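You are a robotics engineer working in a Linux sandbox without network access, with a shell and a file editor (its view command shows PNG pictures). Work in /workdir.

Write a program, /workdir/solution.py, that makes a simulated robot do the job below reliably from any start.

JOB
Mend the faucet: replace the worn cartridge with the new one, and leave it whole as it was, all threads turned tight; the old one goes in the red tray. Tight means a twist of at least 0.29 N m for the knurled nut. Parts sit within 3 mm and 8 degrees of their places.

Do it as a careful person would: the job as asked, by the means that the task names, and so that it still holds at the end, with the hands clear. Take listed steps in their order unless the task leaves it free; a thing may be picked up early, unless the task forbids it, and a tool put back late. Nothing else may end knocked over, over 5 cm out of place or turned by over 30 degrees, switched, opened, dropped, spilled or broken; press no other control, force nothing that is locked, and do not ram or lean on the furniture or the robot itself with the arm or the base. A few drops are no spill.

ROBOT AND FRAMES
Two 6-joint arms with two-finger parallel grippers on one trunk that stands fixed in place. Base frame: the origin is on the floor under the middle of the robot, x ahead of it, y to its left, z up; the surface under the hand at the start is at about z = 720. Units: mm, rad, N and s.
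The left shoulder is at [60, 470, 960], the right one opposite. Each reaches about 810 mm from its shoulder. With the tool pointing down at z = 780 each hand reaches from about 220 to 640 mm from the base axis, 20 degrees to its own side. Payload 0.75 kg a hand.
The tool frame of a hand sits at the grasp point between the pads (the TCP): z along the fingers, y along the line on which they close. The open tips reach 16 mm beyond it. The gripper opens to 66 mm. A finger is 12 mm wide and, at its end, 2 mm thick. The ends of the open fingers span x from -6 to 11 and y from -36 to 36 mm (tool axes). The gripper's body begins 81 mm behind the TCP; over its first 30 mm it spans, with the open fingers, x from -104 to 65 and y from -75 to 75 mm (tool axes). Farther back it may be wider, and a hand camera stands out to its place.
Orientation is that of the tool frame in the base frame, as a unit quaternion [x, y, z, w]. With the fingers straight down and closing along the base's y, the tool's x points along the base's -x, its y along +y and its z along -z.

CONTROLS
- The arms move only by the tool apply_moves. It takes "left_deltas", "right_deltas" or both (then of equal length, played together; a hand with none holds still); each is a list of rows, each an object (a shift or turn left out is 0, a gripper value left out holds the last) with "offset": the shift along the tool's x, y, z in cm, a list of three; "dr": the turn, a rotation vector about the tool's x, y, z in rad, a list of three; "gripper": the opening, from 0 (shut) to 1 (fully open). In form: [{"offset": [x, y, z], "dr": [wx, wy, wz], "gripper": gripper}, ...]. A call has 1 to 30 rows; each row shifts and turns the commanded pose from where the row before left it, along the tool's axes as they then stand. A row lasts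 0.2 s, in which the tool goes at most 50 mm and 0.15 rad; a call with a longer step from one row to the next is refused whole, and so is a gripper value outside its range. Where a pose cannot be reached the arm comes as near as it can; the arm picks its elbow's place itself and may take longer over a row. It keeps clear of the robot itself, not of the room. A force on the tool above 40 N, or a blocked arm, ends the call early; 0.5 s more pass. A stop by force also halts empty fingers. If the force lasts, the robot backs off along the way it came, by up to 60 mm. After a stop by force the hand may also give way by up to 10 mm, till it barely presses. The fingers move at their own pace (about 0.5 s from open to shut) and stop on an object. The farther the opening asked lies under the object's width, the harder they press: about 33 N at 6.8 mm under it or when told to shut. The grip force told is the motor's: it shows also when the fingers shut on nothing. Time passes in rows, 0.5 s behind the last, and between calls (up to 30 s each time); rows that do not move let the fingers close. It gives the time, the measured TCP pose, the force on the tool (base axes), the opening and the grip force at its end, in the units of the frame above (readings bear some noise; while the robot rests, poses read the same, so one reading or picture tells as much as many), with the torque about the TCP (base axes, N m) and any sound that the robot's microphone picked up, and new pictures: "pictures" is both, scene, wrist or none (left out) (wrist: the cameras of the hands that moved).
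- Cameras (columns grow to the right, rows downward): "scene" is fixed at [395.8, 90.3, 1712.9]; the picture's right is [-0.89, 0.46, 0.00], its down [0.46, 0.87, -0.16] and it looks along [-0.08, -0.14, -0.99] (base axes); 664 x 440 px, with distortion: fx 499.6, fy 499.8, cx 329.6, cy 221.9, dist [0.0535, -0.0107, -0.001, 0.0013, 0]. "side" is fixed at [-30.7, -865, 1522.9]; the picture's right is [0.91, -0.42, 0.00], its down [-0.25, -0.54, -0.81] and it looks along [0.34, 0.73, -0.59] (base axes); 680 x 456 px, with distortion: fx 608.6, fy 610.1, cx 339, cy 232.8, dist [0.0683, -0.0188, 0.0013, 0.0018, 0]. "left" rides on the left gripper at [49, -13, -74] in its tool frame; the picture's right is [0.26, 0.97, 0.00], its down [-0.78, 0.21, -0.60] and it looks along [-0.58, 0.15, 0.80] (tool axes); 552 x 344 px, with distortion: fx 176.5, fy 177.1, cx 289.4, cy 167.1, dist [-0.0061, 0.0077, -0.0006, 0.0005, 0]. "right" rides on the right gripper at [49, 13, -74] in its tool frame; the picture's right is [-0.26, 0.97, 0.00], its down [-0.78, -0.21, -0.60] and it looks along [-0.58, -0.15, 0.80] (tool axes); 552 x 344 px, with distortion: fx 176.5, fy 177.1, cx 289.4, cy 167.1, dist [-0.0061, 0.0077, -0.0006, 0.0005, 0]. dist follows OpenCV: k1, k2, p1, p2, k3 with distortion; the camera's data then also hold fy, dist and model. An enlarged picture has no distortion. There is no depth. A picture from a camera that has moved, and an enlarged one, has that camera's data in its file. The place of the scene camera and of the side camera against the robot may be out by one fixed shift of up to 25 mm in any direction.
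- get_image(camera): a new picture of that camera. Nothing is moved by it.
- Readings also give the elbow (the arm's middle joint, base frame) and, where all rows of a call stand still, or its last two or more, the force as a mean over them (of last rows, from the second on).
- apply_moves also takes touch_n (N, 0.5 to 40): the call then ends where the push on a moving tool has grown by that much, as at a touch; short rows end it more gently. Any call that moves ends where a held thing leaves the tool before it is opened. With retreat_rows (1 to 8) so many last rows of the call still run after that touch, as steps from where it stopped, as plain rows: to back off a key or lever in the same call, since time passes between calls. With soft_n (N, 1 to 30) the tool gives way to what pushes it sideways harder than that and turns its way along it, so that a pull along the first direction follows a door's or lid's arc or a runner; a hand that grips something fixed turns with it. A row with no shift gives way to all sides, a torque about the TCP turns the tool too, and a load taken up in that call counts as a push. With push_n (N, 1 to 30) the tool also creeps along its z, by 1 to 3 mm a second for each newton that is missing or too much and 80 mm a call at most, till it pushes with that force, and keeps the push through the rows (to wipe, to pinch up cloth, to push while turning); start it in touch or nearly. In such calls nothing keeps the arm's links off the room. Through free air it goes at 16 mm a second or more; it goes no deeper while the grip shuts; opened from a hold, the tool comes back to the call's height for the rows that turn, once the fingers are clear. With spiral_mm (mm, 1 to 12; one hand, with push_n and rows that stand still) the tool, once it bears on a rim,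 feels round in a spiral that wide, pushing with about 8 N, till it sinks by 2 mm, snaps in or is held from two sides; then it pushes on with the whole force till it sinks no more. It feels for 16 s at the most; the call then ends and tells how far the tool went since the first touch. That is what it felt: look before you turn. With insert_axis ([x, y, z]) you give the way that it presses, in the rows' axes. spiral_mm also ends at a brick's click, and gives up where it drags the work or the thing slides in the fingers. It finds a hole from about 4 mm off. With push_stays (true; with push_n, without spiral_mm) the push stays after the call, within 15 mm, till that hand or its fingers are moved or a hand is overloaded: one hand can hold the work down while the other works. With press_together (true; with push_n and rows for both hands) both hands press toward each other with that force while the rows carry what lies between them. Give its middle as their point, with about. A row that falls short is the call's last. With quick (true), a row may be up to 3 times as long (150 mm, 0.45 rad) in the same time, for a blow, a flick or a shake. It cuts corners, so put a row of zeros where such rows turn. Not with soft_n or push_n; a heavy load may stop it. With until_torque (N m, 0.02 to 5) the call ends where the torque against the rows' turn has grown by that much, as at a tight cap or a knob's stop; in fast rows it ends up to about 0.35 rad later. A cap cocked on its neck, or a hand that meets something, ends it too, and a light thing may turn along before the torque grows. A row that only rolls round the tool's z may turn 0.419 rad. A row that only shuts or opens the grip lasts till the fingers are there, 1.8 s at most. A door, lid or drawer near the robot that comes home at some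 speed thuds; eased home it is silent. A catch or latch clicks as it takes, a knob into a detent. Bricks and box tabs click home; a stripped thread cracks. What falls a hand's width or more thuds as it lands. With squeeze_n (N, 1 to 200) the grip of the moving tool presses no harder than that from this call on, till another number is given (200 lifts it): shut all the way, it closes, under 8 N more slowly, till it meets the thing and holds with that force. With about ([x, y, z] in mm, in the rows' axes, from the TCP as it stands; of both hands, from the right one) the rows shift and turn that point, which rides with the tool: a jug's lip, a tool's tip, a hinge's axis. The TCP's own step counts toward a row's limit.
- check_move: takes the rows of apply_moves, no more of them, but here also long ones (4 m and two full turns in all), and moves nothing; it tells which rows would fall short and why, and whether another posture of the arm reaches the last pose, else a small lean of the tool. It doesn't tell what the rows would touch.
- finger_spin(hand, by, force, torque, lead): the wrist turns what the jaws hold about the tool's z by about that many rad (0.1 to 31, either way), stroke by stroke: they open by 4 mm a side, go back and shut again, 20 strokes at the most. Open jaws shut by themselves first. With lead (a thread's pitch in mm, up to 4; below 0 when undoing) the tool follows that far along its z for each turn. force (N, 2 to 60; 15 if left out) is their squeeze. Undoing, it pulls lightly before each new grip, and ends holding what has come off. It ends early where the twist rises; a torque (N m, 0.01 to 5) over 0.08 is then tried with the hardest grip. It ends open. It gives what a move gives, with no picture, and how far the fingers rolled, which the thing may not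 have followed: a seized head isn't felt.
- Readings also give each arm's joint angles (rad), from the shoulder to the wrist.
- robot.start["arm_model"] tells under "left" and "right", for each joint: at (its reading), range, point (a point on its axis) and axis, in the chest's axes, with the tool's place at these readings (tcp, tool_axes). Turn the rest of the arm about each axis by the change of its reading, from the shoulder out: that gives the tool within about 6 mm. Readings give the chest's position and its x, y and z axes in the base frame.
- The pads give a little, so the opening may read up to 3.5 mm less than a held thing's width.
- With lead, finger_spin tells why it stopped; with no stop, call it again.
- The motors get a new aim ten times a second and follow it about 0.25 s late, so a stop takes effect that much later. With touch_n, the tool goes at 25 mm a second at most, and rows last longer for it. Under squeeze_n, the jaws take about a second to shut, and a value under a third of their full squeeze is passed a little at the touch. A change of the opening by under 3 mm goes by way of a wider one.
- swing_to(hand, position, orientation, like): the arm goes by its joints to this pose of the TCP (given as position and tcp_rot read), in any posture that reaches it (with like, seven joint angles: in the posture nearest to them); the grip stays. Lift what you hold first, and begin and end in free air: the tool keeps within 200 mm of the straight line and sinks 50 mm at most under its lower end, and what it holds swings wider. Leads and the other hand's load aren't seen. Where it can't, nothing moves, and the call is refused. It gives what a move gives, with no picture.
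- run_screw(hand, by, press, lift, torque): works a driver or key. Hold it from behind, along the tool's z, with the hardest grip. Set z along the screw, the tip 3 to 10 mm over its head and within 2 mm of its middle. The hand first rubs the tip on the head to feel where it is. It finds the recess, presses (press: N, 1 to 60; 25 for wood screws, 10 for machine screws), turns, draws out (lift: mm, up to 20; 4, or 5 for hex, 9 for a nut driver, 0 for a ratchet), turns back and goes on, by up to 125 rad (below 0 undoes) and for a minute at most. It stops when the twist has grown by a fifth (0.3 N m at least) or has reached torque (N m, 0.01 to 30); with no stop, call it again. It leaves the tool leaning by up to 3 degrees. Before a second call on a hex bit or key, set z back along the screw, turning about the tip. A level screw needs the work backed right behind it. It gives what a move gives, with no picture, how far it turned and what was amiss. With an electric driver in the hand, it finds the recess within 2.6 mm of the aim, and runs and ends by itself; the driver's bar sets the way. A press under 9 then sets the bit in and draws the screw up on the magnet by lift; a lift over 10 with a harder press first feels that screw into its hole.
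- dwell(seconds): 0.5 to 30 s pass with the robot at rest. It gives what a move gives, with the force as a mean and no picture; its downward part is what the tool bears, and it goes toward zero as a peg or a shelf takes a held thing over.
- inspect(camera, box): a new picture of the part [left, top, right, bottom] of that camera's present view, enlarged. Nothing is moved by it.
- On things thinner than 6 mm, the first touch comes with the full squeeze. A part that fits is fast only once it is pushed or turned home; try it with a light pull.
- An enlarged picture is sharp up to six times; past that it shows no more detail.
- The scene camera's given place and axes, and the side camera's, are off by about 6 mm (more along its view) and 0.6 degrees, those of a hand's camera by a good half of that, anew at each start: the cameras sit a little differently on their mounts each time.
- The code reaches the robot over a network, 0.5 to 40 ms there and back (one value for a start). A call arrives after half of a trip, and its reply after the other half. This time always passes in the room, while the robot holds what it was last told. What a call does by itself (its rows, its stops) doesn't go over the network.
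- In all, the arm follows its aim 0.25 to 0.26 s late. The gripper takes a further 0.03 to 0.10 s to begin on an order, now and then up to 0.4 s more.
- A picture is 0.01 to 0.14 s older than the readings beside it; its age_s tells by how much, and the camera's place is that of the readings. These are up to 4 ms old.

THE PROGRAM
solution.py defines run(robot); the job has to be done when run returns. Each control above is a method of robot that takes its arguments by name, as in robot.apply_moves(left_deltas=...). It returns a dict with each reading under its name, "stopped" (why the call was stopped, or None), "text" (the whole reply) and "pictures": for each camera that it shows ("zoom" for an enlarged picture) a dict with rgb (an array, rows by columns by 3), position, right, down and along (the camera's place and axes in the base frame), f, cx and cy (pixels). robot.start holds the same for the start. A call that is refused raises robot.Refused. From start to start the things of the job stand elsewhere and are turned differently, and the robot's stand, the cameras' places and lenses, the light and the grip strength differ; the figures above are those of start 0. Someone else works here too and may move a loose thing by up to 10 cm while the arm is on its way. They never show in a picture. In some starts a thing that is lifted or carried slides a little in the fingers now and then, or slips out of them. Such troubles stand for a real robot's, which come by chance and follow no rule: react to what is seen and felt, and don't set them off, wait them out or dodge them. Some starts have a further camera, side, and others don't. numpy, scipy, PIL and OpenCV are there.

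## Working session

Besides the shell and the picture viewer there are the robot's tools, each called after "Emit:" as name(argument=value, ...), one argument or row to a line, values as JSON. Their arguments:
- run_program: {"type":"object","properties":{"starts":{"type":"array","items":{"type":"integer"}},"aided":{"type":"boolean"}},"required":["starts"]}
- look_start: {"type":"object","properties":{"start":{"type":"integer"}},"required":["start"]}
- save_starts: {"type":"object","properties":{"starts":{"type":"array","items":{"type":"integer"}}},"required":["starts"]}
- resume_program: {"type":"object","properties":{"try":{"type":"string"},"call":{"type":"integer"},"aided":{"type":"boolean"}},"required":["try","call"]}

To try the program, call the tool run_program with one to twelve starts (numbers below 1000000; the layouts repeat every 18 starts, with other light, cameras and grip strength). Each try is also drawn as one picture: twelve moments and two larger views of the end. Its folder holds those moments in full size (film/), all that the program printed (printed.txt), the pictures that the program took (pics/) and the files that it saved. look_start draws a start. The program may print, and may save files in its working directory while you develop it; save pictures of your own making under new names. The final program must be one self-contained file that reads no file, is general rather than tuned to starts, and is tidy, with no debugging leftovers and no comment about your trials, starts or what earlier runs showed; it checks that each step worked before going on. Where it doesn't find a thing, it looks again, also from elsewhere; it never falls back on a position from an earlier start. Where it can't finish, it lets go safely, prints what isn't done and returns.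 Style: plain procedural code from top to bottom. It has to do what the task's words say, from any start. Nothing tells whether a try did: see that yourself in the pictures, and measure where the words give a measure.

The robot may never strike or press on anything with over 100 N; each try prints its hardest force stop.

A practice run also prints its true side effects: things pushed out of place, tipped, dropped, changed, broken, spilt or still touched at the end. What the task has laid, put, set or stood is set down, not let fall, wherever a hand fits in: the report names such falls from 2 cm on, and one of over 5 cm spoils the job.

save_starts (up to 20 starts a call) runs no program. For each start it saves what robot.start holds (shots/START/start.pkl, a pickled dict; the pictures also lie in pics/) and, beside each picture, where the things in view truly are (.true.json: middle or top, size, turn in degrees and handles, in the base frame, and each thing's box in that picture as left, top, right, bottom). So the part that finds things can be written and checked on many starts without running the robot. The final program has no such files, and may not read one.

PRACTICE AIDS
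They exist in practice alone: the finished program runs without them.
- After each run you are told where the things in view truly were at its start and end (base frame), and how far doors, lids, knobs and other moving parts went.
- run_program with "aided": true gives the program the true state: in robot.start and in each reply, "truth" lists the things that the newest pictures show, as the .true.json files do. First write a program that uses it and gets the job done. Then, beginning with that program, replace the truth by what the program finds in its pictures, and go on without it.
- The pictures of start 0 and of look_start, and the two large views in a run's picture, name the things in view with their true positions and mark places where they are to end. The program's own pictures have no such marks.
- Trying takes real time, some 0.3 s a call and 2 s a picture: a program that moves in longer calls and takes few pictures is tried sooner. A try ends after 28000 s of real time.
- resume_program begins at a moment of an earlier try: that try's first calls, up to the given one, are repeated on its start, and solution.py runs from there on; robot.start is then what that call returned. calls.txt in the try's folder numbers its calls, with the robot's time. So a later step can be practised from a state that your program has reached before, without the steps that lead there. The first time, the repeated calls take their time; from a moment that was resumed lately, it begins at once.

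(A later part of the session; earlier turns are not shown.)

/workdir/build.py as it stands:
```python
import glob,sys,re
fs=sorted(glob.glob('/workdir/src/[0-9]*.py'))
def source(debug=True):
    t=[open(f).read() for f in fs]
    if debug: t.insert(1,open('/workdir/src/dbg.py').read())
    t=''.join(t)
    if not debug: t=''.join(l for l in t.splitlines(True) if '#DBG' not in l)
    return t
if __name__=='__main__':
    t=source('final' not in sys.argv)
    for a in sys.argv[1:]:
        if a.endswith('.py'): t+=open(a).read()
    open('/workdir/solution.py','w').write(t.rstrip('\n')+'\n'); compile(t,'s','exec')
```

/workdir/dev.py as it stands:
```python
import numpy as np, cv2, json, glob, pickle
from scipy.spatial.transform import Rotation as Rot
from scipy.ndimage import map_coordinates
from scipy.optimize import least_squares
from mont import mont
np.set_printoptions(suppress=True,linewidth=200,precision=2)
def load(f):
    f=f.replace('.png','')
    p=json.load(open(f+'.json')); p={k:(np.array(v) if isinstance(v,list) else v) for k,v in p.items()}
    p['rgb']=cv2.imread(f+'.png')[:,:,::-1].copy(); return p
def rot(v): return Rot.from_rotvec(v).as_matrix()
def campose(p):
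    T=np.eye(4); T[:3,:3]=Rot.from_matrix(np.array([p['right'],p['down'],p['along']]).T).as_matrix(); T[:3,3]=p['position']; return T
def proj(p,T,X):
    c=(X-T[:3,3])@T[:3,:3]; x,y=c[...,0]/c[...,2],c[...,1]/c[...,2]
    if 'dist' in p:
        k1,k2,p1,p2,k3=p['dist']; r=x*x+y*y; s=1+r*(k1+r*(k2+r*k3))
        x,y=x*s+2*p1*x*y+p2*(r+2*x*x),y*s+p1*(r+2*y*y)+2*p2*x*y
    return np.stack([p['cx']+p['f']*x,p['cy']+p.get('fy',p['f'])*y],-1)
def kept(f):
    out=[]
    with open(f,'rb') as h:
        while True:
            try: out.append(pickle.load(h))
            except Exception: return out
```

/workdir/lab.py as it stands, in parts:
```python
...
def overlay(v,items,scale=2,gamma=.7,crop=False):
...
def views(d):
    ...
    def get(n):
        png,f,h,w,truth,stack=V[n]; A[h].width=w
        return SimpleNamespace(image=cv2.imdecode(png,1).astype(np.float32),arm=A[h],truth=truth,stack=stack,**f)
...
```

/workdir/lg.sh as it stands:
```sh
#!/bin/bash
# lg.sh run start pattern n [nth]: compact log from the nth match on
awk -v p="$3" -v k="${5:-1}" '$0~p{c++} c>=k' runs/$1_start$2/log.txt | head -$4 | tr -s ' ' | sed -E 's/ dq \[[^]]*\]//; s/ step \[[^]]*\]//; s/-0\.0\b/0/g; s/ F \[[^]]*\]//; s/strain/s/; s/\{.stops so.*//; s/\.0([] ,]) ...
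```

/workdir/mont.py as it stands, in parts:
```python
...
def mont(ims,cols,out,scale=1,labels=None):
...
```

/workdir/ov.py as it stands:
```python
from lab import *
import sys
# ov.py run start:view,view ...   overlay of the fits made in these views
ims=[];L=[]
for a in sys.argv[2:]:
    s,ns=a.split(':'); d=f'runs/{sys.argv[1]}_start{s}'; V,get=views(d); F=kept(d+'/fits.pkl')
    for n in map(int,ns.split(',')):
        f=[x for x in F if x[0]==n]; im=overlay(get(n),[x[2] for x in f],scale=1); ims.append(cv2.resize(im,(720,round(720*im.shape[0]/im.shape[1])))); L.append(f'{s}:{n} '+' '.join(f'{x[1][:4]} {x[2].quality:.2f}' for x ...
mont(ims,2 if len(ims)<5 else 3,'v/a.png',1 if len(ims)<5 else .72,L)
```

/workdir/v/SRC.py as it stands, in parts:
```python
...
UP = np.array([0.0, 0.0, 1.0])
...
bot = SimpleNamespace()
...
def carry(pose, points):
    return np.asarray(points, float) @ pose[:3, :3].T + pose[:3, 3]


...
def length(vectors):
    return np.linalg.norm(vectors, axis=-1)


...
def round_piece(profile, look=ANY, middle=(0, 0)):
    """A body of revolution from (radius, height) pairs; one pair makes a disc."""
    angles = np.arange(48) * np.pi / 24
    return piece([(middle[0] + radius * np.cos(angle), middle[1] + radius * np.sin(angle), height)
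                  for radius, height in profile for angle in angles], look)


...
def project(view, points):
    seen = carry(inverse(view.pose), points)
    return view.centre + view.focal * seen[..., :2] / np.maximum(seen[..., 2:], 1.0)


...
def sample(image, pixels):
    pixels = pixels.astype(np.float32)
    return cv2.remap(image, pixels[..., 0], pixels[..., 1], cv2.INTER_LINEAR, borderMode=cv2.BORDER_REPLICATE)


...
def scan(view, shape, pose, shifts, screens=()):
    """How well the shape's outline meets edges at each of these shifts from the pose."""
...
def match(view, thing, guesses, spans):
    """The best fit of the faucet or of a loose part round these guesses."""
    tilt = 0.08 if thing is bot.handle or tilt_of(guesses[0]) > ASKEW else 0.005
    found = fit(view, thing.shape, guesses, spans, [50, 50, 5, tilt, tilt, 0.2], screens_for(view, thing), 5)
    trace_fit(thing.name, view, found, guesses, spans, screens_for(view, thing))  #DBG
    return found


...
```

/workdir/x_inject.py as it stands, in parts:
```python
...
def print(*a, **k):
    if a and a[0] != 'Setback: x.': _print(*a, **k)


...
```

View /workdir/v/a.png

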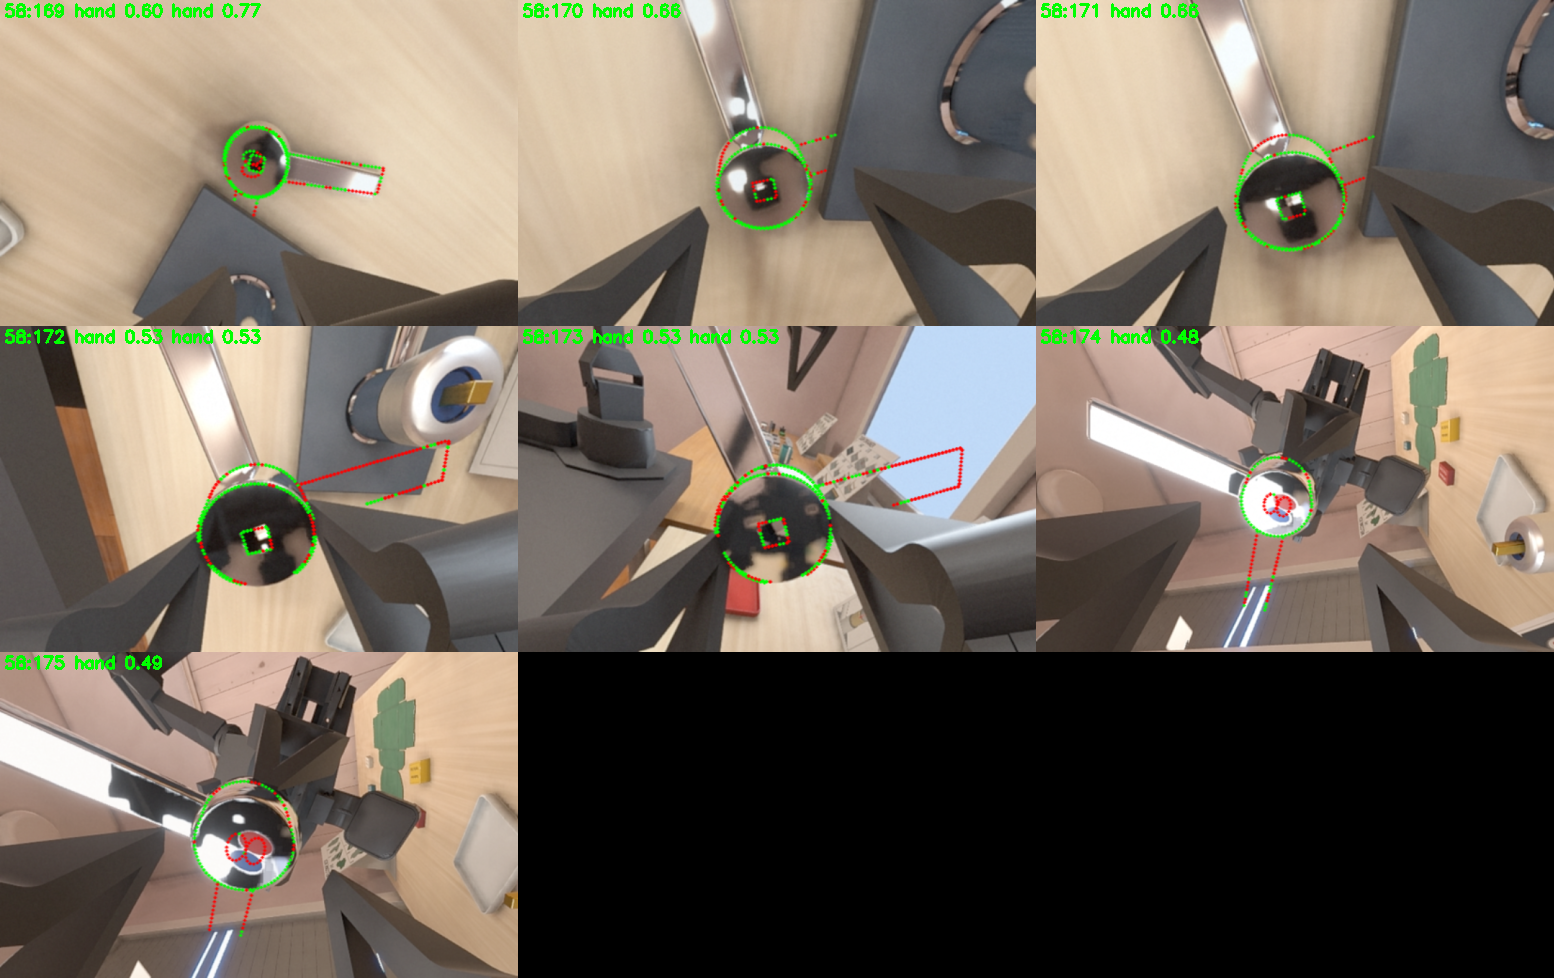

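```bash
cd /workdir && grep -h -B3 "left the tool" runs/02[0-8]_start*/log.txt | grep -v "^--" | tr -s ' ' | sed -E 's/ dq \[[^]]*\]//; s/ F \[[^]]*\]//' | cut -c1-130 | head -30; cat > g1.py <<'E'
from lab import *
import glob
R=[]
for d in sorted(glob.glob('runs/02[678]_start*')):
    T={n:(t,st) for n,png,f,h,w,t,st in kept(d+'/views.pkl')}
    for n,name,f,args in kept(d+'/fits.pkl'):
        if 'cartridge' in name and len(args)>1 and args[1] is None and f.quality:
            t=T[n][0].get(name); ok=t is not None and abs(t['centre'][2]-824)<4
            R.append((ok,f.quality,*[f.hits[f.edge.owners==k].sum()/((f.edge.owners==k).sum()+2) for k in (2,4,5)],len(f.hits)))
R=np.array(R)
for ok in (1,0):
    r=R[R[:,0]==ok]; print(ok,len(r)); print(np.percentile(r[:,1:],[0,5,50,95,100],axis=0))
E
python3 g1.py
```

```text
 . 127.1 r 2 [445.3 -77.9 889.7] lag [1 52 9 0 -4 3] 0.02 w 41.9 33.1 
 crept [-0.6 -0.6 -3.7 -0.7 0.7 0.0] strain 0.0
 crept [0.0 0.0 -2.7 0.0 0.0 0.0] strain 0.0
 . 129.2 r 6 [446.4 -77.8 922.5] lag [1 52 15 -5 -8 3] 0.01 w 0.0 25.3 STOP stopped in row 6 (right hand): the held thing left the
 . 591.5 l 1 [272.9 0.4 794.1] lag [1 4 7 1 -1 2] -0.01 w 30.0 0.1 
 settled [0.5 -0.2 -0.7 0.5 0.0 -0.0] 1
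 . 592.5 l 1 [273.0 0.5 794.0] lag [-1 4 7 5 -1 -1] 0.01 w 8.1 32.6 
 . 594.8 l 11 [275.7 -1.9 893.3] lag [-2 69 70 0 -98 -4] -0.01 w 0.0 25.5 STOP stopped in row 9 (left hand): the held thing left t
<run_path>.Mishap: the fingers missed the handle

== pass_over right 1302.2
 . 1304.8 l 30 [345.6 41.4 1030.8] lag [211 459 32 991 -83 -750] -0.39 w 26.5 33.2 STOP stopped in row 9 (right hand): the held th
 nudge [0.0 0.0 6.0 0.0 0.0 0.0] rise 4.0 step [-0.0 -5.9 -2.9 0.0 8.1 0.1] strain 0.0
 . 446.9 r 4 [421.1 -66.0 839.9] lag [11 50 12 13 -8 6] -0.11 w 34.0 25.9 
 nudge [-0.2 -0.2 3.7 -0.1 0.2 -0.2] rise 3.3 step [-0.0 -4.8 -2.4 0.0 7.5 2.4] strain 0.0
 . 448.5 r 2 [418.4 -62.8 847.5] lag [16 42 12 17 -8 -1] 0.02 w 0.0 23.6 STOP stopped in row 2 (right hand): the held thing left t
1 70
[[  0.43   0.43   0.34   0.21 111.  ]
 [  0.73   0.77   0.59   0.55 114.7 ]
 [  0.79   0.82   0.76   0.76 131.  ]
 [  0.85   0.88   0.85   0.89 139.55]
 [  0.88   0.91   0.88   0.91 157.  ]]
0 53
[[  0.31   0.     0.29   0.    54.  ]
 [  0.4    0.     0.37   0.16  66.6 ]
 [  0.61   0.69   0.45   0.36 132.  ]
 [  0.66   0.8    0.55   0.5  144.8 ]
 [  0.68   0.83   0.59   0.61 180.  ]]
```

```bash
cd /workdir && ./lg.sh 028 60 "DROP nut" 110 | grep -v 'travel\|set_aim\|File\|\^\^\|faucet q' | cut -c1-150 | sed -n '12,62p'
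```

```text
 . 413 r 8 [432 -79.9 913.6] lag [1 12 6 -3 -6 6] -0.02 w 0 23.4 
 . 415.4 r 5 [433 -79 924.2] lag [1 41 16 -1 -4 6] -0.01 w 0 22.6 
 . 416.9 r 5 [432.5 -78.7 919.8] lag [-1 47 2 0 1 4] -0.07 w 0 23.8 
== find nut 417.6
 . 419.4 r 5 [431.1 -79.3 920.9] lag [0 49 3 -6 0 -6] 0 w 0 23.6 
 . 421.8 r 5 [430.8 -79.6 921.6] lag [1 48 4 -6 2 -3] 0.05 w 0 22.9 
 see 64 nut q 0.28 [432.9 -78.5 906.1 0 0.1 26.2] TRUE [445, -86, 828] -52 0 [814, 842]
 see 64 nut q 0.92 [433 -78.9 815.6 0 0.1 25.7] TRUE [445, -86, 828] -52 0 [814, 842]
 hold cost 0.0
== pick_up right nut 422.5 [2.5 0 23 0 0 0]
 . 424.5 r 5 [430.4 -78.5 922] lag [3 45 9 -5 -3 7] -0.03 w 61.9 0.1 
 . 427.2 r 7 [431 -77.7 880.9] lag [3 6 -2 -2 5 8] -0.04 w 61.9 0.1 
 see 65 nut q 0.94 [432.7 -78.7 814.7 0 0 26.7] TRUE [445, -86, 828] -52 0 [814, 842]
 ON nut [0 0 95.1 0 0 26.3]
 settled [-0.8 -0.2 -8.2 0.1 -0.3 0] 0
 . 428.7 r 4 [430.8 -78.1 874.3] lag [2 2 8 -2 -6 7] -0.04 w 61.9 0  nudge [-0.8 -0.2 -39.2 0.1 -0.3 0] rise -6 s 0.0
 . 430 r 4 [431.2 -77.7 868.4] lag [2 2 6 -2 -4 8] -0.01 w 61.9 0.1  nudge [0.8 0.7 -32.6 0.1 -0.3 0.1] rise -6 s 0.0
 . 431.4 r 4 [429.7 -79.4 858.5] lag [2 7 11 -2 0 2] -0.02 w 61.9 0.1  nudge [0.4 0.3 -26.7 0.1 -0.3 0] rise -6 s 0.0
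 . 432.8 r 4 [431 -78.7 853.3] lag [1 10 2 -1 13 -3] -0.02 w 61.9 0  nudge [1.9 2.1 -16.8 0.7 -0.9 -0.3] rise -6 s 0.0
 . 434.1 r 4 [433.7 -76.8 850] lag [0 6 0 -3 6 2] -0.02 w 61.9 0.1  nudge [0.6 1.3 -11.6 0.6 -0.8 -0.3] rise -6 s 0.0
 . 435.4 r 4 [432 -78 841.3] lag [-1 9 6 -3 1 3] -0.02 w 61.9 0  nudge [-2.1 -0.6 -8.3 -0.1 0 0.2] rise -6 s 0.0
 crept [-0.4 0.7 0.4 0.4 -0.4 0.2] s 0.0
 . 438.4 r 12 [434.6 -79.7 839.8] lag [-1 10 8 0 -5 -7] 0.01 w 61.9 0 
 see 66 nut q 0.89 [432.3 -79 814 -0.1 0 26] TRUE [445, -86, 828] -52 0 [814, 842]
 ON nut [0 0 94.5 -0.1 -0.2 26]
 . 439.2 r 1 [434.2 -80.8 838.8] lag [1 13 7 -1 -5 0] 0 w 61.9 0.1  nudge [0.8 -2.7 -2.7 0.1 -0.6 0] rise 0 s 0.0
 . 439.9 r 1 [434.2 -81 838.6] lag [0 13 7 -1 -4 1] -0.01 w 61.9 0  nudge [-0.5 0.8 -1.8 0.4 -0.4 0.2] rise 0 s 0.0
 . 440.6 r 1 [433.9 -81.2 838.1] lag [-1 14 7 -1 -1 4] 0.02 w 61.9 0.1  nudge [-0.5 1 -1.6 0.4 -0.4 0.2] rise 0 s 0.0
 . 441.4 r 1 [434.1 -80.1 837.8] lag [0 15 5 -4 -2 6] -0.06 w 61.9 0.1  nudge [-0.2 1.2 -1.1 0.5 -0.5 0.3] rise 0 s 0.0
 settled [-0.3 0.1 -0.8 0.4 -0.2 0.1] 4
 . 442.8 r 1 [434.5 -80.5 837.7] lag [-1 15 6 -5 -4 6] -0.01 w 44 29.7 
 . 443.6 r 1 [434.6 -80.5 837.8] lag [0 23 7 0 0 0] -0.06 w 44 29.8 
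 . 445.6 r 5 [421 -66.2 837.6] lag [26 23 9 23 -1 8] -0.09 w 34.9 28 
 . 446.9 r 4 [421.1 -66 839.9] lag [11 50 12 13 -8 6] -0.11 w 34 25.9  nudge [0 0 6 0 0 0] rise 4 s 0.0
 . 448.5 r 2 [418.4 -62.8 847.5] lag [16 42 12 17 -8 -1] 0.02 w 0 23.6 STOP stopped in row 2 (right hand): the held thing left the tool; the commanded
MISHAP the nut slipped out of the fingers Traceback (most recent call last):
 step(*arguments)
 fetch(worker(), part, [raised(bot.faucet.pose, part.rim + 20)])
 return pick_up(arm, part, hold)
 _pick_up(arm, part, hold)
 undo_nut(arm)
 if lift(arm, 6, 3.0):
```

```bash
cd /workdir && ./lg.sh 028 60 "MISHAP the nut slipped" 100 | grep -v 'travel\|set_aim\|File\|\^\^\|nudge' | cut -c1-150 | sed -n '20,52p'; cat > g2.py <<'E'
from lab import *
import glob,re
for d in sorted(glob.glob('runs/02[3-8]_start*')):
    L=open(d+'/log.txt').read().splitlines(); prev=None; out=[]; on=False
    for l in L:
        if l.startswith('=='): on='pick_up' in l and 'nut' in l or 'tighten' in l; tag=l[3]
        m=re.match(r'\s+\. (\S+) (\w) (\d+) \[(.*?)\] dq \[(.*?)\].* w (\S+) (\S+)',l)
        if m:
            p=np.array(m[4].split(),float); dq=np.array(m[5].split(),float)
            if on and float(m[7])>15 and abs(dq[5])>500 and abs(dq[0])<60 and abs(dq[1])<60: out.append(f'{tag}{length((p-prev)[:2]):.0f}/{float(m[6]):.0f}'); g=m[7]
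            prev=p
    print(d[5:],g,' '.join(out))
E
python3 g2.py | tail -36
```

```text
 see 68 faucet q 0.76 [432.2 -79.4 719.8 0 0 1.2] TRUE [443, -31, 770] -89 0 [720, 820]
== find nut 468.6
 . 470.3 r 5 [430.9 -79.1 921.8] lag [1 57 -11 -4 11 3] 0 w 16 0 
 see 69 faucet q 0.77 [432 -79.3 719.8 0 0 1.2] TRUE [443, -31, 770] -89 0 [720, 820]
 . 472.7 r 5 [429.8 -79.2 922.9] lag [1 53 -7 0 8 2] -0.02 w 16 0.1 
 see 70 faucet q 0.77 [432.2 -79.2 719.8 0 0 1.2] TRUE [443, -31, 770] -89 0 [720, 820]
 see 70 nut q 0.35 [432.5 -79.8 820.1 0.1 -0.1 -50.1] TRUE [446, -89, 831] -60 10 [813, 849]
 see 70 nut q 0.39 [432.7 -80 819 0.2 -0.2 -46.8] TRUE [446, -89, 831] -60 10 [813, 849]
 see 70 nut q 0.91 [432.5 -79.9 818.2 5.4 -7.9 -45.7] TRUE [446, -89, 831] -60 10 [813, 849]
 hold cost 5.0
== pick_up right nut 473.4 [4 0 22.9 -5 0 0]
 . 482.2 r 20 [434.6 -85.3 921.9] lag [2 51 -4 -1 7 -5] 0.07 w 66 0.1 
 . 484.9 r 7 [436.8 -85.3 875.3] lag [-1 5 -2 2 3 0] 0.05 w 66 0.1 
 see 71 nut q 0.85 [432.4 -80.5 817.2 5.5 -8.4 -44.2] TRUE [446, -89, 831] -60 10 [813, 849]
 settled [0.6 -0.2 -15.1 0.6 -0.5 1.6] 0
 crept [0.2 0.8 0.2 0.7 -0.3 0.2] s 0.0
 see 72 nut q 0.89 [432.3 -80.6 816.6 5.6 -8.3 -45] TRUE [446, -89, 831] -60 10 [813, 849]Traceback (most recent call last):
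  File "/workdir/g2.py", line 12, in <module>
    print(d[5:],g,' '.join(out))
                ^
NameError: name 'g' is not defined. Did you mean: 'go'?
```

```bash
cd /workdir && sed -i 's/out=\[\]; on=False/out=[]; on=False; g=0/' g2.py; python3 g2.py | tail -38; ./lg.sh 028 60 "DROP nut" 110 | grep 'faucet q' | head -5; grep -A1 "443.6 r" runs/028_start60/log.txt | tr -s ' '; python3 ov.py 028 60:66,70
```

```text
023_start8 0 
023_start9 0 
024_start1 33.1 p1/44 p2/45 p1/44 p4/45
024_start11 33.3 p1/45 p1/44 p2/45 p5/44 t2/44 t2/44 t2/44 t3/45
024_start16 32.7 p1/44 p1/44 p1/44 p3/44 t1/44 t1/44 t2/44 t4/44
024_start17 32.5 p2/45 p2/44 p2/45 p4/44 t1/44 t2/44 t1/44 t2/45
024_start2 32.6 p1/44 p1/45 p1/45 p1/44
024_start22 31.3 p2/44 p1/44 p1/44 p3/44 t1/44 t1/44 t1/44 t3/44
024_start25 33.2 p1/44 p0/44 p1/44 p2/44 t1/44 t0/44 t0/44 t1/45
024_start3 32.8 p2/44 p2/45 p2/44 p5/45 t2/44 t2/45 t2/45 t3/44
024_start30 32.3 p1/44 p1/44 p1/44 p3/44 t1/45 t1/44 t2/44 t3/44
024_start32 32.9 p0/44 p1/45 p0/44 p1/45 t1/44 t2/44 t1/44 t3/45
024_start33 32.7 p2/44 p2/45 p2/44 p3/45 t2/45 t2/44 t1/44 t3/45
024_start8 32.9 p2/45 p2/44 p2/45 p6/44 p3/44
025_start40 0 
025_start41 33.2 p1/44 p1/44 p1/44 p3/44
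025_start42 33.7 p1/44 p0/45 p0/44 p2/45
025_start43 32.7 p1/44 p1/45 p0/44 p3/45
025_start45 30.8 p1/44 p1/45 p1/44 p1/45
025_start46 32.3 p1/44 p1/44 p2/44 p3/44
025_start48 33.4 p2/44 p1/44 p1/44 p3/44
025_start52 0 
026_start54 33.0 p1/45 p0/44 p0/45 p3/44
026_start65 32.9 p0/45 p1/44 p0/45 p0/44
026_start66 33.0 p1/45 p1/44 p0/45 p3/44 t2/44 t1/44 t1/44 t2/45
026_start70 33.1 p1/45 p1/44 p1/45 p5/44
027_start54 33.0 p0/45 p0/44 p0/45 p3/44 t1/44 t2/44 t0/44 t0/45
027_start55 32.8 p1/44 p1/45 p1/44 p3/45 t1/44 t2/45 t1/45 t2/44
027_start56 32.7 p0/44 p0/44 p1/44 p2/44 t0/44 t0/44 t0/44 t1/45
027_start62 32.4 p1/45 p1/44 p1/45 p3/44 t2/44 t1/44 t1/44 t2/45
027_start65 33.2 p0/45 p0/44 p0/45 p1/44 t1/44 t1/44 t1/44 t1/45
027_start70 32.2 p1/44 p1/44 p1/44 p5/45 t2/44 t2/44 t2/44 t3/45
028_start57 32.6 p1/44 p0/45 p0/44 p2/45
028_start58 33.2 p0/44 p1/44 p1/44 p1/44 t1/44 t2/44 t1/44 t1/45
028_start59 33.0 p1/44 p1/44 p1/44 p3/44 p1/45
028_start60 28.0 p1/44 p1/45 p1/44 p3/45 p20/35
028_start61 32.5 p2/44 p2/45 p2/44 p4/45
028_start66 32.6 p1/45 p1/44 p1/45 p3/44 p1/45 t1/45 t1/44 t2/44 t1/45
 see 61 faucet q 0.76 [432.8 -78.4 719.7 0 0 0.3] TRUE [445, -31, 770] -90 0 [720, 820]
 see 62 faucet q 0.77 [432.7 -78.7 719.8 0 0 0.3] TRUE [445, -31, 770] -90 0 [720, 820]
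 see 63 faucet q 0.76 [432.8 -78.8 719.9 0 0.1 0.3] TRUE [445, -31, 770] -90 0 [720, 820]
 see 64 faucet q 0.76 [433 -78.9 720.1 0 0 0.3] TRUE [445, -31, 770] -90 0 [720, 820]
 see 65 faucet q 0.96 [432.7 -78.8 719.7 0 0 0.3] TRUE [445, -31, 770] -90 0 [720, 820]
 . 443.6 r 1 [434.6 -80.5 837.8] dq [-0.1 -0.2 0.1 -0.0 0.2 0.0] lag [0 23 7 0 0 0] F [4 4 2] -0.06 w 44.0 29.8 
 . 445.6 r 5 [421.0 -66.2 837.6] dq [26.1 -0.3 1.5 22.7 -1.2 -1192.0] lag [26 23 9 23 -1 8] F [-1 12 4] -0.09 w 34.9 28.0 
```

View /workdir/v/a.png

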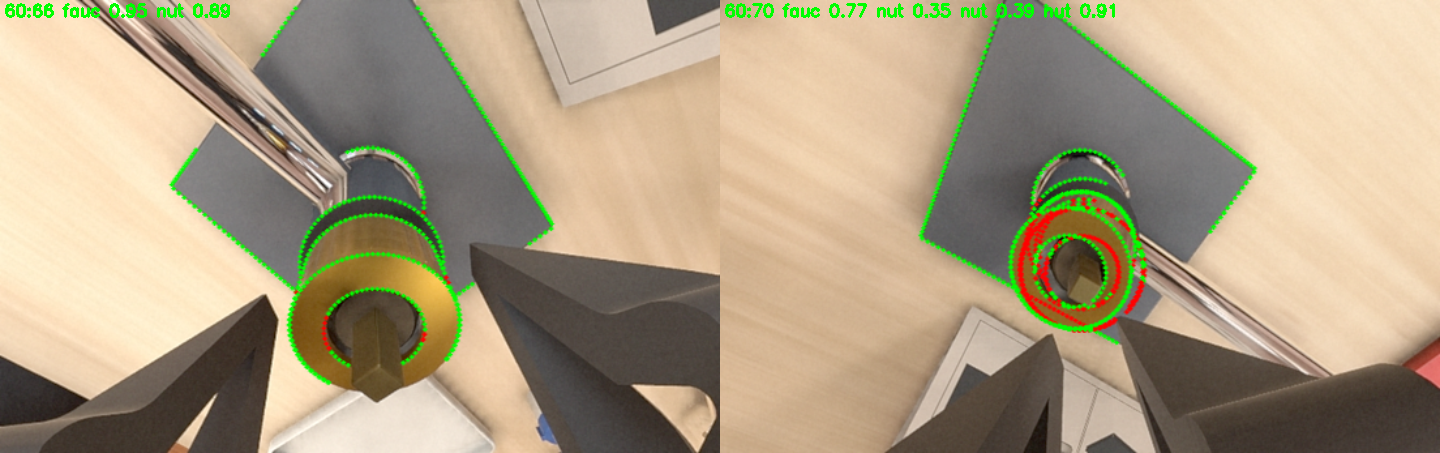

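```bash
cd /workdir && for d in runs/02[478]_start*; do echo -n "${d#runs/} "; grep calibrated $d/log.txt | tail -1 | sed -E 's/.*\] (\[[^]]*\] \[[^]]*\])$/\1/'; done | paste - - -; cat > g3.py <<'E'
from lab import *
import glob,re
for d in sorted(glob.glob('runs/02[78]_start*')):
    V={n:(f,st) for n,png,f,h,w,t,st in kept(d+'/views.pkl')}
    L=open(d+'/log.txt').read().splitlines(); out=[]; last=None; W=[]
    for l in L:
        m=re.match(r'\s+see (\d+) nut q \S+ \[(.*?)\]',l)
        if m: last=(int(m[1]),np.array(m[2].split()[:3],float)) if 'regrip_nut' in V[int(m[1])][1] else None
        m=re.match(r'\s+\. (\S+) (\w) (\d+) \[(.*?)\] dq \[(.*?)\].* w (\S+) (\S+)',l)
        if m and last and float(m[7])>15:
            p=np.array(m[4].split(),float); R=V[last[0]][0]['tool'][:3,:3]; e=R.T@(last[1]+UP*17-p); out.append(f'{e[0]:.1f},{e[2]:.0f}'); last=None
    print(d[5:],' '.join(out))
E
python3 g3.py
```

```text
024_start1 [-0.2 -2.1 -3.8] [-0.4 0.1 -0.1]	024_start11 [0.5 -2.1 -2.7] [0.1 0.2 0.0]	024_start16 [-1.3 1.0 -1.2] [0.3 0.1 0.2]
024_start17 [-0.4 -1.7 -2.0] [-0.0 -0.1 0.1]	024_start2 [2.0 0.4 -4.3] [-0.3 0.5 -0.1]	024_start22 [-1.3 1.5 -1.3] [0.1 -0.3 0.0]
024_start25 [-1.7 1.0 -3.5] [-0.2 0.3 -0.1]	024_start3 [-0.9 -1.9 -0.1] [-0.1 -0.1 0.1]	024_start30 [-2.1 -0.3 1.6] [0.1 0.4 0.0]
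024_start32 [0.7 0.7 1.1] [-0.3 -0.1 -0.0]	024_start33 [0.2 -1.2 -0.6] [-0.1 0.5 -0.1]	024_start8 [-1.7 -1.1 4.4] [0.0 -0.0 0.1]
027_start54 [0.8 0.0 -1.7] [-0.5 0.4 0.2]	027_start55 [-1.6 0.4 -2.9] [-0.3 0.3 -0.1]	027_start56 [-1.2 0.3 -2.6] [-0.4 0.2 -0.2]
027_start62 [0.3 -0.5 -1.3] [0.1 0.3 0.1]	027_start65 [0.5 -0.5 -2.7] [0.1 -0.1 -0.0]	027_start70 [-0.1 1.4 -2.6] [0.4 0.1 0.2]
028_start57 [1.0 0.6 -0.7] [-0.2 0.2 0.1]	028_start58 [0.9 -0.5 -2.9] [0.1 -0.1 0.0]	028_start59 [0.8 0.8 -2.6] [-0.1 0.5 0.1]
028_start60 [-0.2 1.7 -3.4] [-0.2 0.1 0.1]	028_start61 [-0.9 -1.2 -3.0] [-0.1 0.4 -0.1]	028_start66 [0.1 0.5 -2.3] [0.2 0.3 0.0]
027_start54 -0.4,3 -0.3,6 -0.4,5 -2.5,4 -1.6,8 -3.4,7 -1.1,6 -1.5,4
027_start55 1.4,4 1.8,5 2.3,7 1.8,5 1.3,7 3.1,7 1.5,8 1.3,7
027_start56 1.5,7 1.1,4 1.9,3 2.0,6 0.8,7 1.7,6 0.4,6 1.5,5
027_start62 -0.3,8 -0.2,7 0.1,6 0.3,4 -0.4,10 -0.7,10 -0.7,9 -0.8,9
027_start65 -0.4,5 -0.8,3 -0.2,5 -0.9,5 -0.9,8 -1.0,8 -0.5,8 -1.0,7
027_start70 -0.7,8 -0.9,9 0.1,7 1.2,7 -1.6,8 -0.5,8 0.0,8 -1.1,8
028_start57 -0.3,6 0.4,6 -1.0,5 -0.6,4
028_start58 -1.2,5 -1.0,4 -0.2,2 -0.1,6 -0.7,5 1.4,3 -1.3,2 -0.6,10
028_start59 -0.9,8 -1.6,6 -1.8,6 -2.5,6 -0.0,7
028_start60 -0.1,5 0.5,4 0.1,5 0.2,6 0.3,7
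028_start61 1.7,6 1.1,6 1.2,4 0.4,4
028_start66 -0.3,4 0.6,4 -0.3,4 -0.2,2 -0.3,5 -0.7,5 -1.4,3 0.8,4 -0.9,2
```

```bash
cd /workdir && cat > g4.py <<'E'
from lab import *
import glob
R=[];ims=[];Ls=[]
for d in sorted(glob.glob('runs/02[78]_start*')):
    V,get=views(d); done=set()
    for n,name,f,args in kept(d+'/fits.pkl'):
        if 'cartridge' in name and len(args)>1 and args[1] is None and f.quality>.5:
            t=V[n][4].get(name); ok=t is not None and abs(t['centre'][2]-824)<4
            if 'sight_on_faucet' not in V[n][5] and 'find_faucet' not in V[n][5]: continue
            v=get(n); sh=bot.worn.shape
            s=[scan(v,x,f.pose,np.zeros((1,3)))[0] for x in (sh[3:6],sh[5:6])]
            R.append((ok,f.quality,*s))
            if (name,ok) not in done:
                done.add((name,ok)); im=overlay(v,[],1); p=project(v,carry(f.pose,UP*50)).astype(int); ims.append(cv2.resize(cv2.getRectSubPix(im,(150,150),tuple(map(float,p))),(300,300))); Ls.append(f'{d[-2:]} {ok} {f.quality:.2f} {s[0]:.2f} {s[1]:.2f}')
R=np.array(R)
for ok in (1,0):
    r=R[R[:,0]==ok]; print(ok,len(r)); print(np.percentile(r[:,1:],[0,5,50,95,100],axis=0))
mont(ims,5,'v/a.png',.8,Ls)
E
python3 g4.py
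```

```text
1 24
[[0.72 0.31 0.22]
 [0.73 0.32 0.23]
 [0.78 0.36 0.27]
 [0.82 0.38 0.32]
 [0.82 0.39 0.32]]
0 20
[[0.54 0.21 0.12]
 [0.58 0.22 0.13]
 [0.61 0.25 0.14]
 [0.66 0.28 0.17]
 [0.67 0.28 0.18]]
```

View /workdir/v/a.png

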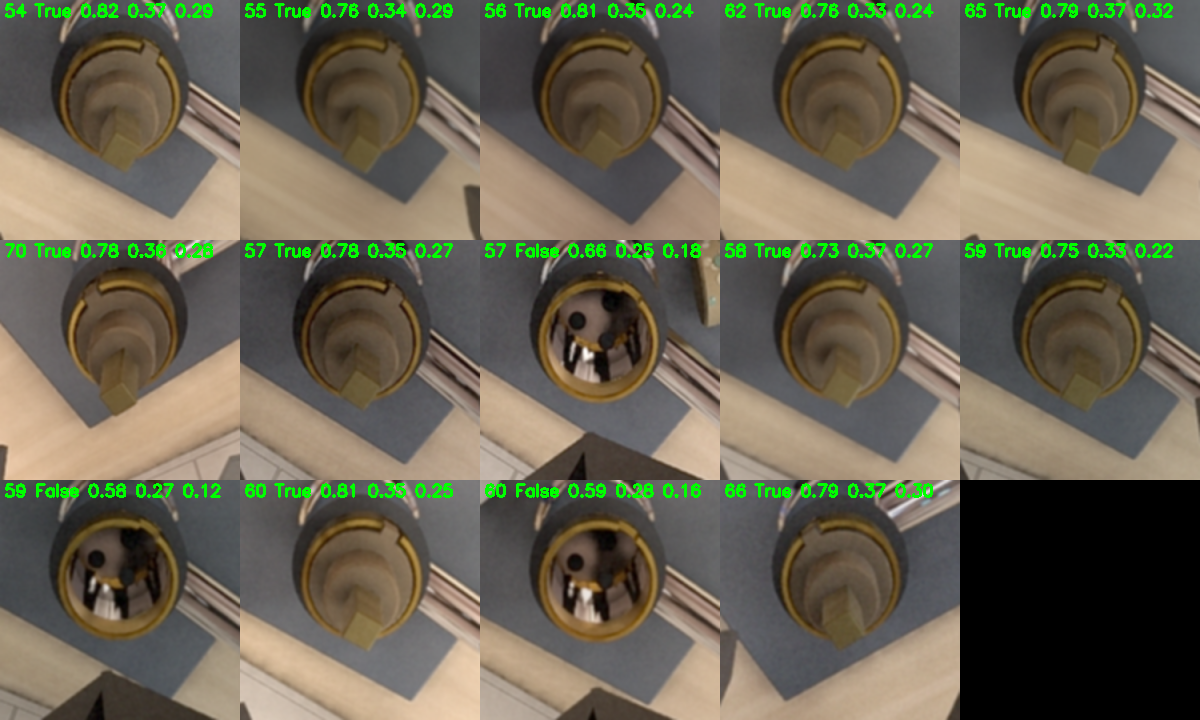

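```bash
cd /workdir && cat > g5.py <<'E'
from lab import *
import glob
R={}
for d in sorted(glob.glob('runs/02[678]_start*')):
    V,get=views(d); done=set()
    for n,name,f,args in kept(d+'/fits.pkl'):
        if 'cartridge' in name and f.quality>.5:
            t=V[n][4].get(name); ok=t is not None and length(t['centre']-carry(f.pose,UP*38))<20
            v=get(n); neck = carry(f.pose, round_piece([(11, 38)]).corners); c=sample(v.image, project(v, neck[None]))[0]
            lo,hi=np.percentile(c.mean(1),[10,90]); m=np.median(c,0)
            R.setdefault((name,ok,'held' if args[1]=='held' else 'seat' if args[1] is None else 'table'),[]).append((hi/lo,m[2]/m[0],f.quality))
for k,r in R.items(): print(k,len(r),*np.percentile(r,[0,5,50,95,100],axis=0).T)
E
python3 g5.py
```

```text
('new cartridge', np.True_, 'table') 79 [1.24 1.25 1.52 2.09 2.67] [1.26 1.74 2.16 2.69 3.05] [0.77 0.79 0.84 0.88 0.9 ]
('worn cartridge', np.True_, 'seat') 60 [1.55 1.67 1.88 2.14 2.33] [0.33 0.36 0.46 0.51 0.53] [0.71 0.73 0.79 0.85 0.88]
('worn cartridge', np.True_, 'held') 54 [1.55 1.78 2.22 3.81 4.25] [0.33 0.36 0.49 0.54 0.57] [0.76 0.78 0.83 0.87 0.89]
('worn cartridge', np.True_, 'table') 87 [1.33 1.43 1.76 2.41 2.67] [0.31 0.38 0.48 0.54 0.57] [0.81 0.82 0.85 0.89 0.9 ]
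('new cartridge', np.True_, 'held') 31 [1.54 1.62 2.08 3.57 4.73] [1.43 1.51 1.87 2.9  3.06] [0.75 0.78 0.84 0.88 0.88]
('new cartridge', np.True_, 'seat') 9 [1.45 1.45 1.86 2.19 2.21] [1.57 1.67 2.39 2.67 2.69] [0.74 0.75 0.79 0.85 0.86]
('worn cartridge', np.False_, 'seat') 32 [20.61 24.39 39.03 75.18 86.39] [0.39 0.42 0.55 0.62 0.65] [0.51 0.53 0.61 0.66 0.67]
('worn cartridge', np.False_, 'held') 2 [2.02 2.02 2.05 2.09 2.09] [0.42 0.42 0.42 0.43 0.43] [0.77 0.77 0.79 0.81 0.81]
('worn cartridge', np.False_, 'table') 3 [1.72 1.73 1.74 2.12 2.16] [0.37 0.38 0.48 0.48 0.48] [0.86 0.86 0.87 0.88 0.88]
('new cartridge', np.False_, 'seat') 10 [ 8.63 10.51 20.84 36.33 38.55] [0.42 0.43 0.51 0.6  0.63] [0.54 0.55 0.61 0.66 0.68]
```

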